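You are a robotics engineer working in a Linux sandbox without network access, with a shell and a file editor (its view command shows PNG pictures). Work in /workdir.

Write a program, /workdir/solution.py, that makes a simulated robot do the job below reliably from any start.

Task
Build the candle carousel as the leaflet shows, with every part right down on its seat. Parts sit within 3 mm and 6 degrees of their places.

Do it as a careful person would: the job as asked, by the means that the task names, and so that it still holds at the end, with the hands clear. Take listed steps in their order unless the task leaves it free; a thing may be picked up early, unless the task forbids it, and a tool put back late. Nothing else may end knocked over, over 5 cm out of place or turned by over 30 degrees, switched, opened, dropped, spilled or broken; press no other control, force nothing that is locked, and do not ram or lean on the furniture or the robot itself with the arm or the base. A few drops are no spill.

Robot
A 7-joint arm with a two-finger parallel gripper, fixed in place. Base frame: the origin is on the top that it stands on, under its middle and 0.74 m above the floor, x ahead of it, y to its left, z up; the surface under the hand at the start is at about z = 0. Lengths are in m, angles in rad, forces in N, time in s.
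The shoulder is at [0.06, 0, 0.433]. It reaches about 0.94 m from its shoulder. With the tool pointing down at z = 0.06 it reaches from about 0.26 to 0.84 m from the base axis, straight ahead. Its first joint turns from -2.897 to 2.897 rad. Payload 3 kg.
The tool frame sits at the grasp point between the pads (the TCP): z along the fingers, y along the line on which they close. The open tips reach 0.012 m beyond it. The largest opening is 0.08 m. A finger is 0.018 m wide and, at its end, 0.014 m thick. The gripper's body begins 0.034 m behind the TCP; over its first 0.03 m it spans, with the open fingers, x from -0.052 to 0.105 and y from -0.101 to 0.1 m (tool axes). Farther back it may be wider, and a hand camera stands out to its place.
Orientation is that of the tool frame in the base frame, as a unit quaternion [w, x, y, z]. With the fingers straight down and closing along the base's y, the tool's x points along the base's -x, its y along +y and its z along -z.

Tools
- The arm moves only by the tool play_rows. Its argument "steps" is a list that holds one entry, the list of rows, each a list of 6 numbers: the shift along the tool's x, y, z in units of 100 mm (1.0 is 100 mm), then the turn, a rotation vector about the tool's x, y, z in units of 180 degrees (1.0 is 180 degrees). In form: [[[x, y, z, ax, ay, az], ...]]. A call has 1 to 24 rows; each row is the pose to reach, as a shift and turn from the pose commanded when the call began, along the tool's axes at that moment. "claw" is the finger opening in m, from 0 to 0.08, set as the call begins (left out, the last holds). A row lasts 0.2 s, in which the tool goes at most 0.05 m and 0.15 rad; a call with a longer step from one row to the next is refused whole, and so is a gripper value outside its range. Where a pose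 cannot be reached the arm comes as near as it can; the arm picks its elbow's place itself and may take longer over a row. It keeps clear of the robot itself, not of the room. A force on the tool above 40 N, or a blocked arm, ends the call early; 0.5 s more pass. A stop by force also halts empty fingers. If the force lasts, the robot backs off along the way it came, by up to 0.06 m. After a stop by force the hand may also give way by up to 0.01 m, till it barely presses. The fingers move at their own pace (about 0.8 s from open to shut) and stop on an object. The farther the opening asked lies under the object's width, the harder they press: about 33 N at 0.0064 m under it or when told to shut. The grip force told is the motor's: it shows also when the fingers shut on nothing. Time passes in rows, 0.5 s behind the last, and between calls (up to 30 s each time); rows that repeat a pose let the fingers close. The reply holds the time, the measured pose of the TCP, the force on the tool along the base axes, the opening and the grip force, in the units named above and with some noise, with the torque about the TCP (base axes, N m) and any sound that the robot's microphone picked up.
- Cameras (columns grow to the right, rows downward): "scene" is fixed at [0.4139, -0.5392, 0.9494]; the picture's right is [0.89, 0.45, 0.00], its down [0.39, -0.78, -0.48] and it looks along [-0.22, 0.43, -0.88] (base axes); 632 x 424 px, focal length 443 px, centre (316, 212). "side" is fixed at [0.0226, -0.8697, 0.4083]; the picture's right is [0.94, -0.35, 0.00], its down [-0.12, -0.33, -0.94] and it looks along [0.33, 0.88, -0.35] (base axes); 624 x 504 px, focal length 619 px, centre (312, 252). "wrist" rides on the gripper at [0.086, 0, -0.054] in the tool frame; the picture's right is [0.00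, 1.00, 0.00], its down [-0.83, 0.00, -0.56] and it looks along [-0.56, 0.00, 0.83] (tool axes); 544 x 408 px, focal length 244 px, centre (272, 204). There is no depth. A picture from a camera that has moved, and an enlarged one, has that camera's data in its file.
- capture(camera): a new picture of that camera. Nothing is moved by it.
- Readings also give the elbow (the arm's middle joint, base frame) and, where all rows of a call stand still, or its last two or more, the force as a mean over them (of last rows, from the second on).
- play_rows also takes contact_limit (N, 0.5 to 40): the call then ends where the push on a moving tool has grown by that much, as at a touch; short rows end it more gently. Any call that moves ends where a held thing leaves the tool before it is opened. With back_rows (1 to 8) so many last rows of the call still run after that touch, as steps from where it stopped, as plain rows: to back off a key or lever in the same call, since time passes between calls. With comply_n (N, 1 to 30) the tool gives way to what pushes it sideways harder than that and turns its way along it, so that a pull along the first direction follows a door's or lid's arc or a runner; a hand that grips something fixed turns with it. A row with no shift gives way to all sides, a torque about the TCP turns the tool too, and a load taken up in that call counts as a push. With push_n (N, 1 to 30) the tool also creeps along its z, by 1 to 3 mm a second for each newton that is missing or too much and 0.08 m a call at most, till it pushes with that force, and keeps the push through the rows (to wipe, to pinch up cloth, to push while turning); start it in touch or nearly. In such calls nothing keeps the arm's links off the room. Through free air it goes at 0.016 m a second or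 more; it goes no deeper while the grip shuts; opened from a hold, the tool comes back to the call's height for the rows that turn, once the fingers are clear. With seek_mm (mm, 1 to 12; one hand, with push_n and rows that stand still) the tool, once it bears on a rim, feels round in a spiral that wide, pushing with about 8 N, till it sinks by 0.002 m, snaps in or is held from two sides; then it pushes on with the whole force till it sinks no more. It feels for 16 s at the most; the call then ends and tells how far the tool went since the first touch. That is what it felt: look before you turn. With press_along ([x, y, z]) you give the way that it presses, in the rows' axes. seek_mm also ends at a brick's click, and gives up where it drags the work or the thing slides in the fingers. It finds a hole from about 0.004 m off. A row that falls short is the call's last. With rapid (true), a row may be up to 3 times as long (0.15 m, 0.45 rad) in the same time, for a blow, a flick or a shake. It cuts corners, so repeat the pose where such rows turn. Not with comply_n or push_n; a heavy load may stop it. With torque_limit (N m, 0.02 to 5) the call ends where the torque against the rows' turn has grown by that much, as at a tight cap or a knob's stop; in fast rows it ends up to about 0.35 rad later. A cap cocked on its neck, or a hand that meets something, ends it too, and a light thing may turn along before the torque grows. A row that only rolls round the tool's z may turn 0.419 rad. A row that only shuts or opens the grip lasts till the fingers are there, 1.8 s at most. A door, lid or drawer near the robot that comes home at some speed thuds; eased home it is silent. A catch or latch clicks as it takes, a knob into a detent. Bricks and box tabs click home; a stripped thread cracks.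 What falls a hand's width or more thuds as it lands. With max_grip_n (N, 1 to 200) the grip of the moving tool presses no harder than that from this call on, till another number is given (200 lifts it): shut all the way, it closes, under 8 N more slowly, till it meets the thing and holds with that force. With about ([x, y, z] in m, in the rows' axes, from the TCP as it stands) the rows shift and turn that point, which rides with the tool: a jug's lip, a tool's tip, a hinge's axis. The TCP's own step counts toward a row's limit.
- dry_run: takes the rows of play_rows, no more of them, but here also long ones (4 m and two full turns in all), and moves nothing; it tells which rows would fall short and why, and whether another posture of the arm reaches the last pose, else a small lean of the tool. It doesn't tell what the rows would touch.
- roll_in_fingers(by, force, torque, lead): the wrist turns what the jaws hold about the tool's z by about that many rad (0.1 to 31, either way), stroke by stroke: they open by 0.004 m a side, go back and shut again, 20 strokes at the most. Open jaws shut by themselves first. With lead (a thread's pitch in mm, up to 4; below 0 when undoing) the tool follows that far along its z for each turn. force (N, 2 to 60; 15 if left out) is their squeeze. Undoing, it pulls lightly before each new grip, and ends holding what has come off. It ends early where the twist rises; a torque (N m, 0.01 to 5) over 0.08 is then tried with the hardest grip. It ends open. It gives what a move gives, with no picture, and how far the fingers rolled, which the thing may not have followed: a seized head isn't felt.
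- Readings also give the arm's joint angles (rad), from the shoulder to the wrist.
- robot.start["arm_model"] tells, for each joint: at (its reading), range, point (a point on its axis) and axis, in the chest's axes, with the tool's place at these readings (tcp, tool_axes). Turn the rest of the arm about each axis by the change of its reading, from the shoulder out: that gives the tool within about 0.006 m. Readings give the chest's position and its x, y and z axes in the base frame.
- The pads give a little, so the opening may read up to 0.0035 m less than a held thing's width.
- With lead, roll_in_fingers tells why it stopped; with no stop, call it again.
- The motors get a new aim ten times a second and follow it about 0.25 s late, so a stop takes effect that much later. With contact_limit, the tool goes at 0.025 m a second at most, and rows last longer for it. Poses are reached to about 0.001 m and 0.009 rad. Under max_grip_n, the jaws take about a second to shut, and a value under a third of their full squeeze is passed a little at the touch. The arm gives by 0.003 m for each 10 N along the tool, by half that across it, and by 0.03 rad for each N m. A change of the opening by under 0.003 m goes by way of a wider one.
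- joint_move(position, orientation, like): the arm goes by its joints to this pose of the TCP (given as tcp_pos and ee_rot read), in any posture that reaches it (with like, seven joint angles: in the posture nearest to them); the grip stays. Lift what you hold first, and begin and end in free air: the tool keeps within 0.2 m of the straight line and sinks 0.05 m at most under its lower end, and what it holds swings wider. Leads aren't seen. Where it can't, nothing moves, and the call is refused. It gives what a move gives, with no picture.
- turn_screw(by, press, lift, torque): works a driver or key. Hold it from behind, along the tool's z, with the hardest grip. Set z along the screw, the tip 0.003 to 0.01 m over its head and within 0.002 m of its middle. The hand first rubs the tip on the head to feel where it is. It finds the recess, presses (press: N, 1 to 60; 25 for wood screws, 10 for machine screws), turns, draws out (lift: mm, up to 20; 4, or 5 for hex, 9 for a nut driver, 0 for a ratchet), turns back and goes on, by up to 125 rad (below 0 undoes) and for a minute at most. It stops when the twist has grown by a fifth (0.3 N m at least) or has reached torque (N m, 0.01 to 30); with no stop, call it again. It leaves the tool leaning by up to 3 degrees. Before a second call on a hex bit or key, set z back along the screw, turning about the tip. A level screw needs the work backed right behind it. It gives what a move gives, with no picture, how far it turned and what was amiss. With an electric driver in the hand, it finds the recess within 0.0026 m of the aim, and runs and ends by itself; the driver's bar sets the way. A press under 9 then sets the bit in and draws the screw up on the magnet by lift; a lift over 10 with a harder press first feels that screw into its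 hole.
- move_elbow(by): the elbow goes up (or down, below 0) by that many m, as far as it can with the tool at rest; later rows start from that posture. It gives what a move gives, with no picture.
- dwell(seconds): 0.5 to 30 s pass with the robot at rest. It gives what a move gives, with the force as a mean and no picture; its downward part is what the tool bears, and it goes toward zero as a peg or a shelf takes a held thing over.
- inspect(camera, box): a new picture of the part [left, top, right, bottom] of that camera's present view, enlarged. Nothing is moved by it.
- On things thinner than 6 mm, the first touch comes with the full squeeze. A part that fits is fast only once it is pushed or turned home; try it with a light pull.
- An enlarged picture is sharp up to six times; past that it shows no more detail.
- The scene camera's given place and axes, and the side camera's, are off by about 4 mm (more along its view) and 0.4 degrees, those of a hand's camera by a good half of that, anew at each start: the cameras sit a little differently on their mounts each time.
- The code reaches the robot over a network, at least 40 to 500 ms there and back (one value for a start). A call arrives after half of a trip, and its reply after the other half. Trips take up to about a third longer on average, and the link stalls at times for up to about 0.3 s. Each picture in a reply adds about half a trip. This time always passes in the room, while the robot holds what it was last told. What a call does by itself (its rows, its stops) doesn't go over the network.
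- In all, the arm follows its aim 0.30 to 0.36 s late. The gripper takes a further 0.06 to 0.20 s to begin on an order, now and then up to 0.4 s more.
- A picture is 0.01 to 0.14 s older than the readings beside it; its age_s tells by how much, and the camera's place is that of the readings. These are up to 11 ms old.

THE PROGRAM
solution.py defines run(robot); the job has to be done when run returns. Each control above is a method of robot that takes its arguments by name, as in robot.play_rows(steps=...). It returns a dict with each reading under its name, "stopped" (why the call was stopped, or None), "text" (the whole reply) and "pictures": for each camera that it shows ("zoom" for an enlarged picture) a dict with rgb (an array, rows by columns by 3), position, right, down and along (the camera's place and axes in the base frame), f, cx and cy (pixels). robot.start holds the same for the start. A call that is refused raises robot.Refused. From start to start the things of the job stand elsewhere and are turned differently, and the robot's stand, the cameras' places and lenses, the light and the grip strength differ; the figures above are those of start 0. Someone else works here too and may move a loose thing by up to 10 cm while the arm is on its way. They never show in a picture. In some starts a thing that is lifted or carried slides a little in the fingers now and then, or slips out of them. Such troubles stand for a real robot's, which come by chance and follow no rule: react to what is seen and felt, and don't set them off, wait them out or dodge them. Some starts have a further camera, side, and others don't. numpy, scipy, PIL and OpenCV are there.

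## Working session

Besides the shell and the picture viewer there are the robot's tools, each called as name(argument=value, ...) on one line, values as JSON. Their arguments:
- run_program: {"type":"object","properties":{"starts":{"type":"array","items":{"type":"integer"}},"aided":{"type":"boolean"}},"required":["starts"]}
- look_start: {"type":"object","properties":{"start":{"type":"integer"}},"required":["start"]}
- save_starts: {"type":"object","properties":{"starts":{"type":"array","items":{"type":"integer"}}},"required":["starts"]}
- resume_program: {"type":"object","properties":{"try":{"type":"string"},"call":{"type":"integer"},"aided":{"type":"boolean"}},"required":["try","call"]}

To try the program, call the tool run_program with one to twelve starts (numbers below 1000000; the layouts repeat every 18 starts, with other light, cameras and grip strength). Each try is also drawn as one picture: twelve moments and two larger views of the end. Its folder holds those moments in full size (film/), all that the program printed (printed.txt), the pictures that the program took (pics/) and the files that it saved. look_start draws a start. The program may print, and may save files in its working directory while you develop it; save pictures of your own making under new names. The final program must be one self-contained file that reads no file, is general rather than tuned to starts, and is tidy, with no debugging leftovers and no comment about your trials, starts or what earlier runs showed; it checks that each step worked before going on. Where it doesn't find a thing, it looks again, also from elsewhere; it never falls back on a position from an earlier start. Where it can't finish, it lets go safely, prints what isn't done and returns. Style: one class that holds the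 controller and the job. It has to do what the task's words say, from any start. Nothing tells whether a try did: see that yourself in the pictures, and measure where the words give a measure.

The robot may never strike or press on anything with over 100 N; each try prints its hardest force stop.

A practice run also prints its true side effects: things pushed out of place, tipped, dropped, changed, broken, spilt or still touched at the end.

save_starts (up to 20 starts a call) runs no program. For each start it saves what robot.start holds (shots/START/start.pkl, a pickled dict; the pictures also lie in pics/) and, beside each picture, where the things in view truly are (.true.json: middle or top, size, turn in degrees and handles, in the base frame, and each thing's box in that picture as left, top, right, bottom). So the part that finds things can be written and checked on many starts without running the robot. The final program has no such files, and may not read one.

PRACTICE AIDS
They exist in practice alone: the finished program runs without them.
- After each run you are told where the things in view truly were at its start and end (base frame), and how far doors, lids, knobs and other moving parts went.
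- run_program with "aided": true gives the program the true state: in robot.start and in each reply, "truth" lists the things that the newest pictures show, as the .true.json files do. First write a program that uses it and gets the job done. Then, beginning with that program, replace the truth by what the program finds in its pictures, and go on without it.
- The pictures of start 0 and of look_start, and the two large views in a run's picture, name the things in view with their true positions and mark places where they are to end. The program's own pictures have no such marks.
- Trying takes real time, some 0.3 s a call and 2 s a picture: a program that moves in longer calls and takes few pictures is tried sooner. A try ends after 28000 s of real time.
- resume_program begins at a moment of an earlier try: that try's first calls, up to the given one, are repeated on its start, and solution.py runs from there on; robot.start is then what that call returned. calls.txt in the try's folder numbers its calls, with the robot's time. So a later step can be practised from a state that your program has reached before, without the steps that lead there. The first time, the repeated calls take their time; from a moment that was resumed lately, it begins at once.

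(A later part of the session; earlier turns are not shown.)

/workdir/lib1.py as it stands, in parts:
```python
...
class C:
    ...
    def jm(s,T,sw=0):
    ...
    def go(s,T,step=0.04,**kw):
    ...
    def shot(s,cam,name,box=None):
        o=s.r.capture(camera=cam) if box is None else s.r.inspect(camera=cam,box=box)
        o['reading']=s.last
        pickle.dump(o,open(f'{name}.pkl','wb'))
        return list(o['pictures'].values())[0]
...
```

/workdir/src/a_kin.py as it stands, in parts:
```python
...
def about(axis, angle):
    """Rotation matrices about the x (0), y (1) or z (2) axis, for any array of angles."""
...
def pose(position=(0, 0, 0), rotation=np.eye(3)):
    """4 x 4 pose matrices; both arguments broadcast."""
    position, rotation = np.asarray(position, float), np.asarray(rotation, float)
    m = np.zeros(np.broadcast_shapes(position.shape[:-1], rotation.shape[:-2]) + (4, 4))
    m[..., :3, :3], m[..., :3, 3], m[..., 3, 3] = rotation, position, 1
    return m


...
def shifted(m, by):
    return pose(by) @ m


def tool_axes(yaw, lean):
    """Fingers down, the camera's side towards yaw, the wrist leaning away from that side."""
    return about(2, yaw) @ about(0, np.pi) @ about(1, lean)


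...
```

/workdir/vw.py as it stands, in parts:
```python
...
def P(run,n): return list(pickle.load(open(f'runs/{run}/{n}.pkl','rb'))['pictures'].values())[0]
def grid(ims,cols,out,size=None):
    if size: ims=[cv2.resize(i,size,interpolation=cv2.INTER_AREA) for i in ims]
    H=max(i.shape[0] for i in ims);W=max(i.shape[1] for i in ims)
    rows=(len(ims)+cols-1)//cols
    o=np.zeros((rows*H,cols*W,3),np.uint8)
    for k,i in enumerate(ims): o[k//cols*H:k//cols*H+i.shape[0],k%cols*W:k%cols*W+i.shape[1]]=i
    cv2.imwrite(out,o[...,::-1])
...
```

View /workdir/v/a.png

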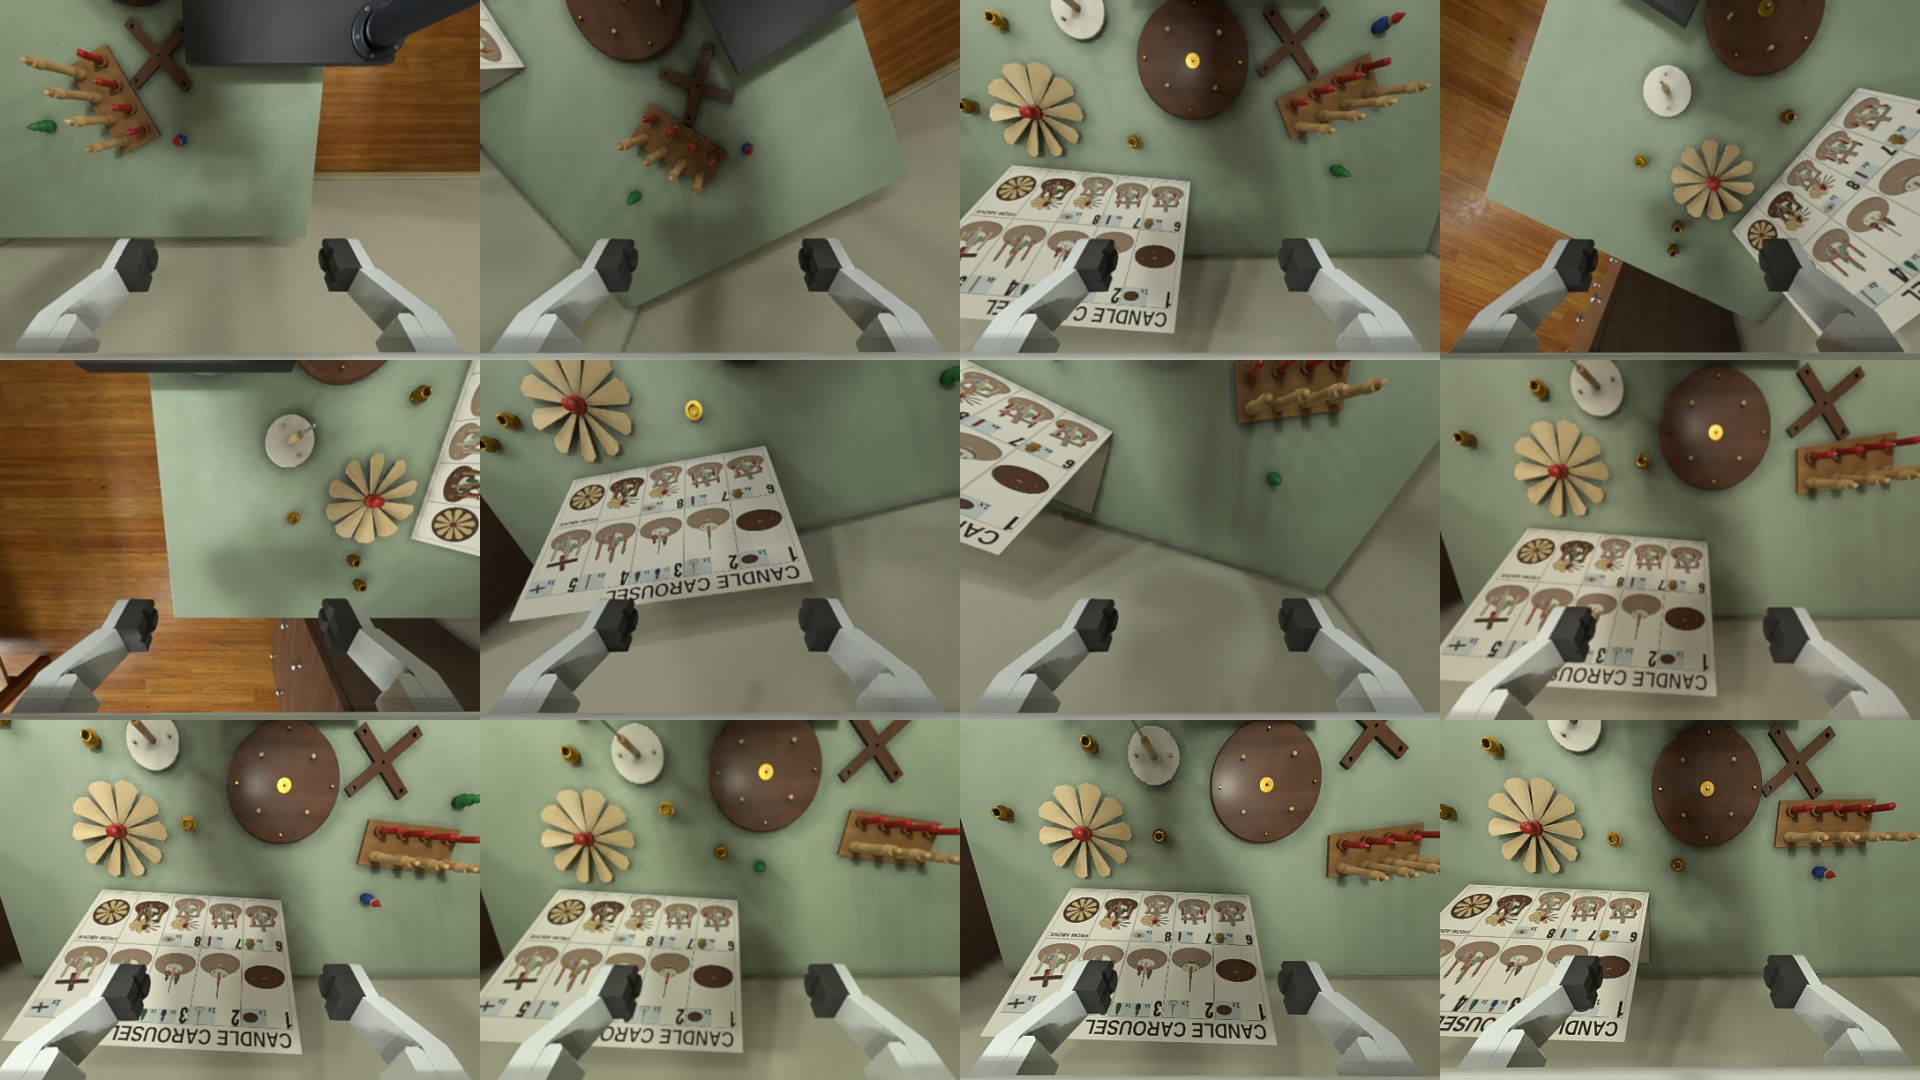

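```bash
cd /workdir && cat src/a_kin.py lib1.py - > solution.py <<'E'
def run(robot):
    c=C(robot); rep=c.rep; c.rep=lambda *a:None
    c.go(shifted(c.T,[0,0,0.42-c.T[2,3]]))
    pol=lambda r,a,z,l: pose([0.06+r*np.cos(a),r*np.sin(a),z],tool_axes(a+np.pi,l))
    c.jm(pol(0.38,0.3,0.42,0.2))
    b=[t for t in robot.start['truth'] if t['name']=='carousel base'][0]
    if abs(b['centre'][1]+0.014)<0.003:
        c.rep=rep
        B=np.array(b['centre'])*[1,1,0]; a=np.radians(b['yaw']%90-90*(b['yaw']%90>45)+45)
        G=pose(B+[0.0345*np.cos(a),0.0345*np.sin(a),0.040],tool_axes(a+np.pi/2,0.1))
        c.jm(shifted(G,[0.05,0,0.15])); c.jm(shifted(G,[0,0,0.03])); c.go(G,step=0.005,contact_limit=6); c.go(G,claw=0.06,hold=4)
        c.shot('wrist','grip')
        M=pose(B+[0.07,0.0,0],about(2,0.8))@pose(-B)
        c.go(M@G,step=0.005); c.shot('wrist','moved'); c.go(c.T,claw=0.08,hold=3); c.go(shifted(c.T,[0,0,0.1]))
        return
    k=0
    for r,l,angles in ((0.36,0.4,(90,60,30,0,-30,-60,-90)),(0.5,0.2,(-50,-15,20,55))):
        for a in np.radians(angles):
            c.jm(pol(r,a,0.42,l)); c.shot('wrist',f's{k}')
            k+=1
E
```

```text
(no output)
```

run_program(starts=[19], aided=true)

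```text
start 19: the program ran to its end; ended at 23 s after 11 calls; force stops 0; side effects: none; picture: runs/010_start19/film.png
truly, at the start (base frame, m): carousel base middle [0.254, -0.014, 0.02], turned -93.0 degrees; turntable middle [0.163, -0.23, 0.088], turned -56.0 degrees; fir tree middle [0.481, 0.321, 0.031], turned -58.0 degrees; gnome middle [0.191, 0.353, 0.032], turned -57.0 degrees; turned pillar middle [0.314, 0.353, 0.077], turned -64.0 degrees; candle cup middle [0.362, -0.562, 0.015], turned -171.0 degrees; thin candle middle [0.267, 0.33, 0.048], turned -64.0 degrees; turned pillar middle [0.336, 0.308, 0.077], turned -64.0 degrees; candle cup middle [0.181, -0.39, 0.015], turned 61.0 degrees; thin candle middle [0.289, 0.285, 0.048], turned -64.0 degrees; turned pillar middle [0.358, 0.263, 0.077], turned -64.0 degrees; candle cup middle [0.337, -0.495, 0.015], turned -5.0 degrees; thin candle middle [0.312, 0.24, 0.048], turned -64.0 degrees; turned pillar middle [0.38, 0.218, 0.077], turned -64.0 degrees; candle cup middle [0.413, -0.145, 0.015], turned -142.0 degrees; thin candle middle [0.334, 0.195, 0.048], turned -64.0 degrees
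truly, at the end (base frame, m): carousel base middle [0.274, -0.055, 0.02], turned -106.0 degrees; turntable middle [0.163, -0.23, 0.088], turned -56.0 degrees; fir tree middle [0.481, 0.321, 0.031], turned -58.0 degrees; gnome middle [0.191, 0.353, 0.032], turned -57.0 degrees; turned pillar middle [0.314, 0.353, 0.077], turned -64.0 degrees; candle cup middle [0.362, -0.562, 0.015], turned -171.0 degrees; thin candle middle [0.267, 0.33, 0.048], turned -64.0 degrees; turned pillar middle [0.336, 0.308, 0.077], turned -64.0 degrees; candle cup middle [0.181, -0.39, 0.015], turned 61.0 degrees; thin candle middle [0.289, 0.285, 0.048], turned -64.0 degrees; turned pillar middle [0.358, 0.263, 0.077], turned -64.0 degrees; candle cup middle [0.337, -0.495, 0.015], turned -5.0 degrees; thin candle middle [0.312, 0.24, 0.048], turned -64.0 degrees; turned pillar middle [0.38, 0.218, 0.077], turned -64.0 degrees; candle cup middle [0.413, -0.145, 0.015], turned -142.0 degrees; thin candle middle [0.334, 0.195, 0.048], turned -64.0 degrees
jm [0.3296 0.0091 0.19  ] err mm [ 0.3 -0.4 -0.2] [-0.001  0.001  0.004] [ 0.192  0.257 -0.309  2.545 -2.801 -0.45  -2.724] sw 0.08 F [-0.5, 0.2, -0.7] gap 0.0801 0.0 9.1 
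jm [0.2796 0.0091 0.07  ] err mm [-0.1  0.  -0.1] [ 0.005 -0.001  0.   ] [-0.251  0.574  0.058  2.602 -2.705 -0.056 -2.944] sw -0.04 F [0.1, 0.2, 0.1] gap 0.0801 0.0 10.9 
go [0.2796 0.0091 0.04  ] err mm [-0.2 -0.5  0.4] [0.005 0.001 0.   ] [-0.363  0.679  0.103  2.578 -2.576  0.028 -3.149] sw -0.08 F [-0.4, -0.3, -0.3] gap 0.0801 0.1 13.1 
go [0.2796 0.0091 0.04  ] err mm [-0.2 -0.3  0.3] [ 0.    -0.006 -0.001] [-0.374  0.677  0.113  2.583 -2.583  0.042 -3.145] sw -0.08 F [0.7, -0.7, -0.2] gap 0.0602 0.0 15.3 
go [0.3253 0.0205 0.04  ] err mm [-2.  -0.3  1. ] [-0.002  0.004  0.006] [ 0.047  0.716 -0.065  2.384 -2.826 -0.155 -3.416] sw 0.05 F [-4.3, -2.1, 2.7] gap 0.0603 0.3 18.4 
go [0.3253 0.0205 0.04  ] err mm [-2.3 -0.3  0.9] [0.002 0.004 0.008] [ 0.052  0.716 -0.068  2.386 -2.824 -0.155 -3.414] sw 0.05 F [0.4, 0.1, 0.2] gap 0.08 0.0 21.1 
go [0.3253 0.0205 0.14  ] err mm [-0.8 -0.5 -0.5] [-0.002  0.     0.   ] [ 0.208  0.414 -0.208  2.501 -2.876 -0.346 -3.346] sw 0.09 F [0.2, 1.4, 0.0] gap 0.08 0.0 22.5
```

```bash
cd /workdir && cat > t.py <<'E'
from vw import *
import glob
fs=sorted(glob.glob('runs/010_start19/film/*')); print(fs)
ims=[P('010_start19',n)['rgb'] for n in ('grip','moved')]+[cv2.imread(f)[...,::-1] for f in fs if f.endswith(('png','jpg'))][2:8]
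grid(ims,4,'v/a.png',(400,300))
for n in ('grip','moved'): print([t for t in pickle.load(open(f'runs/010_start19/{n}.pkl','rb'))['truth'] if 'base' in t['name']])
E
python t.py
```

```text
['runs/010_start19/film/00_0s.png', 'runs/010_start19/film/01_0s.png', 'runs/010_start19/film/02_9s.png', 'runs/010_start19/film/03_9s.png', 'runs/010_start19/film/04_9s.png', 'runs/010_start19/film/05_15s.png', 'runs/010_start19/film/06_15s.png', 'runs/010_start19/film/07_21s.png', 'runs/010_start19/film/08_21s.png', 'runs/010_start19/film/09_21s.png', 'runs/010_start19/film/10_23s.png', 'runs/010_start19/film/11_23s.png']
[{'name': 'carousel base', 'centre': [0.235, -0.068, 0.02], 'size': [0.226, 0.226, 0.039], 'yaw': -91.0, 'tilt': 0, 'foot_top_z': [0.0, 0.039]}]
[{'name': 'carousel base', 'centre': [0.274, -0.055, 0.02], 'size': [0.226, 0.226, 0.039], 'yaw': -106.0, 'tilt': 0, 'foot_top_z': [0.0, 0.039]}]
```

View /workdir/v/a.png

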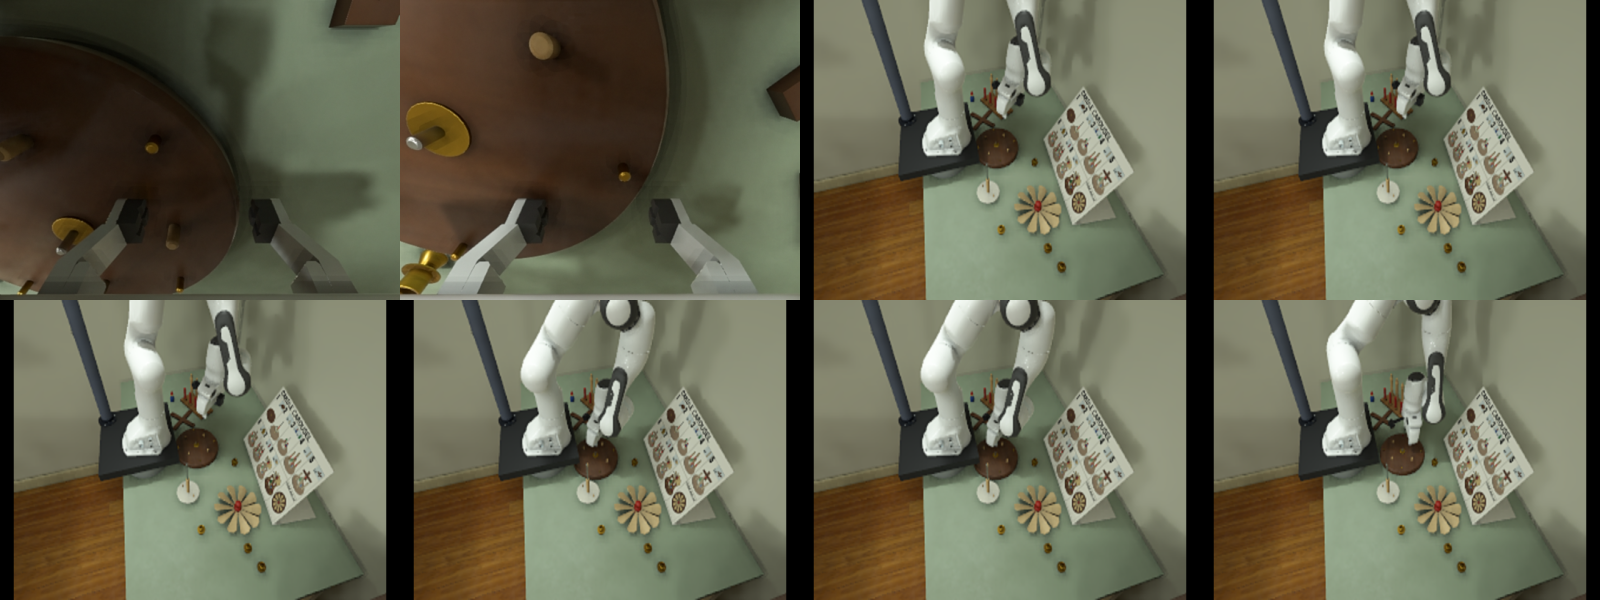

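```bash
cd /workdir && cat src/a_kin.py lib1.py - > solution.py <<'E'
def run(robot):
    c=C(robot); rep=c.rep; c.rep=lambda *a:None
    c.go(shifted(c.T,[0,0,0.42-c.T[2,3]]))
    pol=lambda r,a,z,l: pose([0.06+r*np.cos(a),r*np.sin(a),z],tool_axes(a+np.pi,l))
    c.jm(pol(0.38,0.3,0.42,0.2))
    b=[t for t in robot.start['truth'] if t['name']=='carousel base'][0]
    if abs(b['centre'][1]+0.014)<0.003:
        def get():
            b=[t for t in robot.capture(camera='wrist')['truth'] if t['name']=='carousel base'][0]; print(b['centre'],b['yaw'],b['tilt'],c.T[:3,3],c.last['contact_force'],c.last['moment'],c.last['finger_gap'])
            B=np.array(b['centre'])*[1,1,0]; a=np.radians(b['yaw']%90-90*(b['yaw']%90>45)+45)
            return B,pose(B+[0.0345*np.cos(a),0.0345*np.sin(a),0.040],tool_axes(a+np.pi/2,0.3))
        B,G=get()
        for h in (0.2,0.15,0.12,0.09,0.06,0.03,0.02):
            c.go(shifted(G,[max(0,h-0.1)*0.6,0,h])); B,G=get()
        c.go(G,step=0.005,contact_limit=6); c.go(G,claw=0.06,hold=4); get()
        for k in range(1,5):
            M=pose(B+[0.022*k,0.012*k,0],about(2,0.2*k))@pose(-B)
            c.go(M@G,step=0.005); get()
        c.go(c.T,claw=0.08,hold=3); c.go(shifted(c.T,[0,0,0.1])); get()
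        return
    k=0
    for r,l,angles in ((0.36,0.4,(90,60,30,0,-30,-60,-90)),(0.5,0.2,(-50,-15,20,55))):
        for a in np.radians(angles):
            c.jm(pol(r,a,0.42,l)); c.shot('wrist',f's{k}')
            k+=1
E
```

```text
(no output)
```

run_program(starts=[19], aided=true)

```text
start 19: the program ran to its end; ended at 34 s after 31 calls; force stops 0; side effects: none; picture: runs/011_start19/film.png
truly, at the start (base frame, m): carousel base middle [0.254, -0.014, 0.02], turned -93.0 degrees; turntable middle [0.163, -0.23, 0.088], turned -56.0 degrees; fir tree middle [0.481, 0.321, 0.031], turned -58.0 degrees; gnome middle [0.191, 0.353, 0.032], turned -57.0 degrees; turned pillar middle [0.314, 0.353, 0.077], turned -64.0 degrees; candle cup middle [0.362, -0.562, 0.015], turned -171.0 degrees; thin candle middle [0.267, 0.33, 0.048], turned -64.0 degrees; turned pillar middle [0.336, 0.308, 0.077], turned -64.0 degrees; candle cup middle [0.181, -0.39, 0.015], turned 61.0 degrees; thin candle middle [0.289, 0.285, 0.048], turned -64.0 degrees; turned pillar middle [0.358, 0.263, 0.077], turned -64.0 degrees; candle cup middle [0.337, -0.495, 0.015], turned -5.0 degrees; thin candle middle [0.312, 0.24, 0.048], turned -64.0 degrees; turned pillar middle [0.38, 0.218, 0.077], turned -64.0 degrees; candle cup middle [0.413, -0.145, 0.015], turned -142.0 degrees; thin candle middle [0.334, 0.195, 0.048], turned -64.0 degrees
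truly, at the end (base frame, m): carousel base middle [0.341, 0.034, 0.02], turned -49.0 degrees; turntable middle [0.163, -0.23, 0.088], turned -56.0 degrees; fir tree middle [0.481, 0.321, 0.031], turned -58.0 degrees; gnome middle [0.191, 0.353, 0.032], turned -57.0 degrees; turned pillar middle [0.314, 0.353, 0.077], turned -64.0 degrees; candle cup middle [0.362, -0.562, 0.015], turned -171.0 degrees; thin candle middle [0.267, 0.33, 0.048], turned -64.0 degrees; turned pillar middle [0.336, 0.308, 0.077], turned -64.0 degrees; candle cup middle [0.181, -0.39, 0.015], turned 61.0 degrees; thin candle middle [0.289, 0.285, 0.048], turned -64.0 degrees; turned pillar middle [0.358, 0.263, 0.077], turned -64.0 degrees; candle cup middle [0.337, -0.495, 0.015], turned -5.0 degrees; thin candle middle [0.312, 0.24, 0.048], turned -64.0 degrees; turned pillar middle [0.38, 0.218, 0.077], turned -64.0 degrees; candle cup middle [0.413, -0.145, 0.015], turned -142.0 degrees; thin candle middle [0.334, 0.195, 0.048], turned -64.0 degrees
[0.254, -0.014, 0.02] -93.0 0 [0.423  0.1123 0.42  ] [-0.6, -0.1, 0.1] [-0.03, 0.0, -0.01] 0.0801
[0.254, -0.014, 0.02] -93.0 0 [0.3396 0.0091 0.24  ] [0.1, -0.9, 0.3] [0.02, -0.02, -0.01] 0.0801
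[0.254, -0.014, 0.02] -93.0 0 [0.3096 0.0091 0.19  ] [0.5, -0.4, -0.3] [-0.01, 0.0, -0.03] 0.0801
[0.254, -0.014, 0.02] -93.0 0 [0.2916 0.0091 0.16  ] [0.2, 0.2, 0.5] [0.03, 0.01, 0.01] 0.0801
[0.254, -0.014, 0.02] -93.0 0 [0.2796 0.0091 0.13  ] [-0.8, 0.2, 0.4] [0.01, -0.01, 0.02] 0.0801
[0.254, -0.014, 0.02] -93.0 0 [0.2796 0.0091 0.1   ] [0.5, 0.1, 0.1] [0.03, -0.02, 0.01] 0.0801
[0.254, -0.014, 0.02] -93.0 0 [0.2796 0.0091 0.07  ] [-0.4, 0.2, 1.4] [0.0, 0.03, -0.02] 0.0801
[0.254, -0.014, 0.02] -93.0 0 [0.2796 0.0091 0.06  ] [0.2, 1.1, -0.2] [-0.03, 0.0, 0.03] 0.0801
[0.254, -0.013, 0.02] -93.0 0 [0.2796 0.0091 0.04  ] [1.3, 0.5, 0.9] [-0.22, 0.3, -0.05] 0.0749
[0.276, -0.001, 0.02] -82.0 0 [0.2965 0.0257 0.04  ] [0.4, 0.2, -0.1] [0.36, -0.26, 0.07] 0.0749
[0.297, 0.01, 0.02] -71.0 0 [0.3126 0.0412 0.04  ] [0.1, -0.5, -0.2] [0.19, -0.09, 0.01] 0.0749
[0.319, 0.022, 0.02] -60.0 0 [0.3281 0.0555 0.04  ] [0.4, 0.1, -1.0] [0.13, -0.04, -0.04] 0.0749
[0.341, 0.034, 0.02] -49.0 0 [0.3433 0.0685 0.04  ] [-0.7, -0.3, -0.1] [0.19, 0.02, 0.05] 0.0749
[0.341, 0.034, 0.02] -49.0 0 [0.3433 0.0685 0.14  ] [0.1, -0.2, 0.5] [0.01, 0.01, 0.02] 0.0799
```

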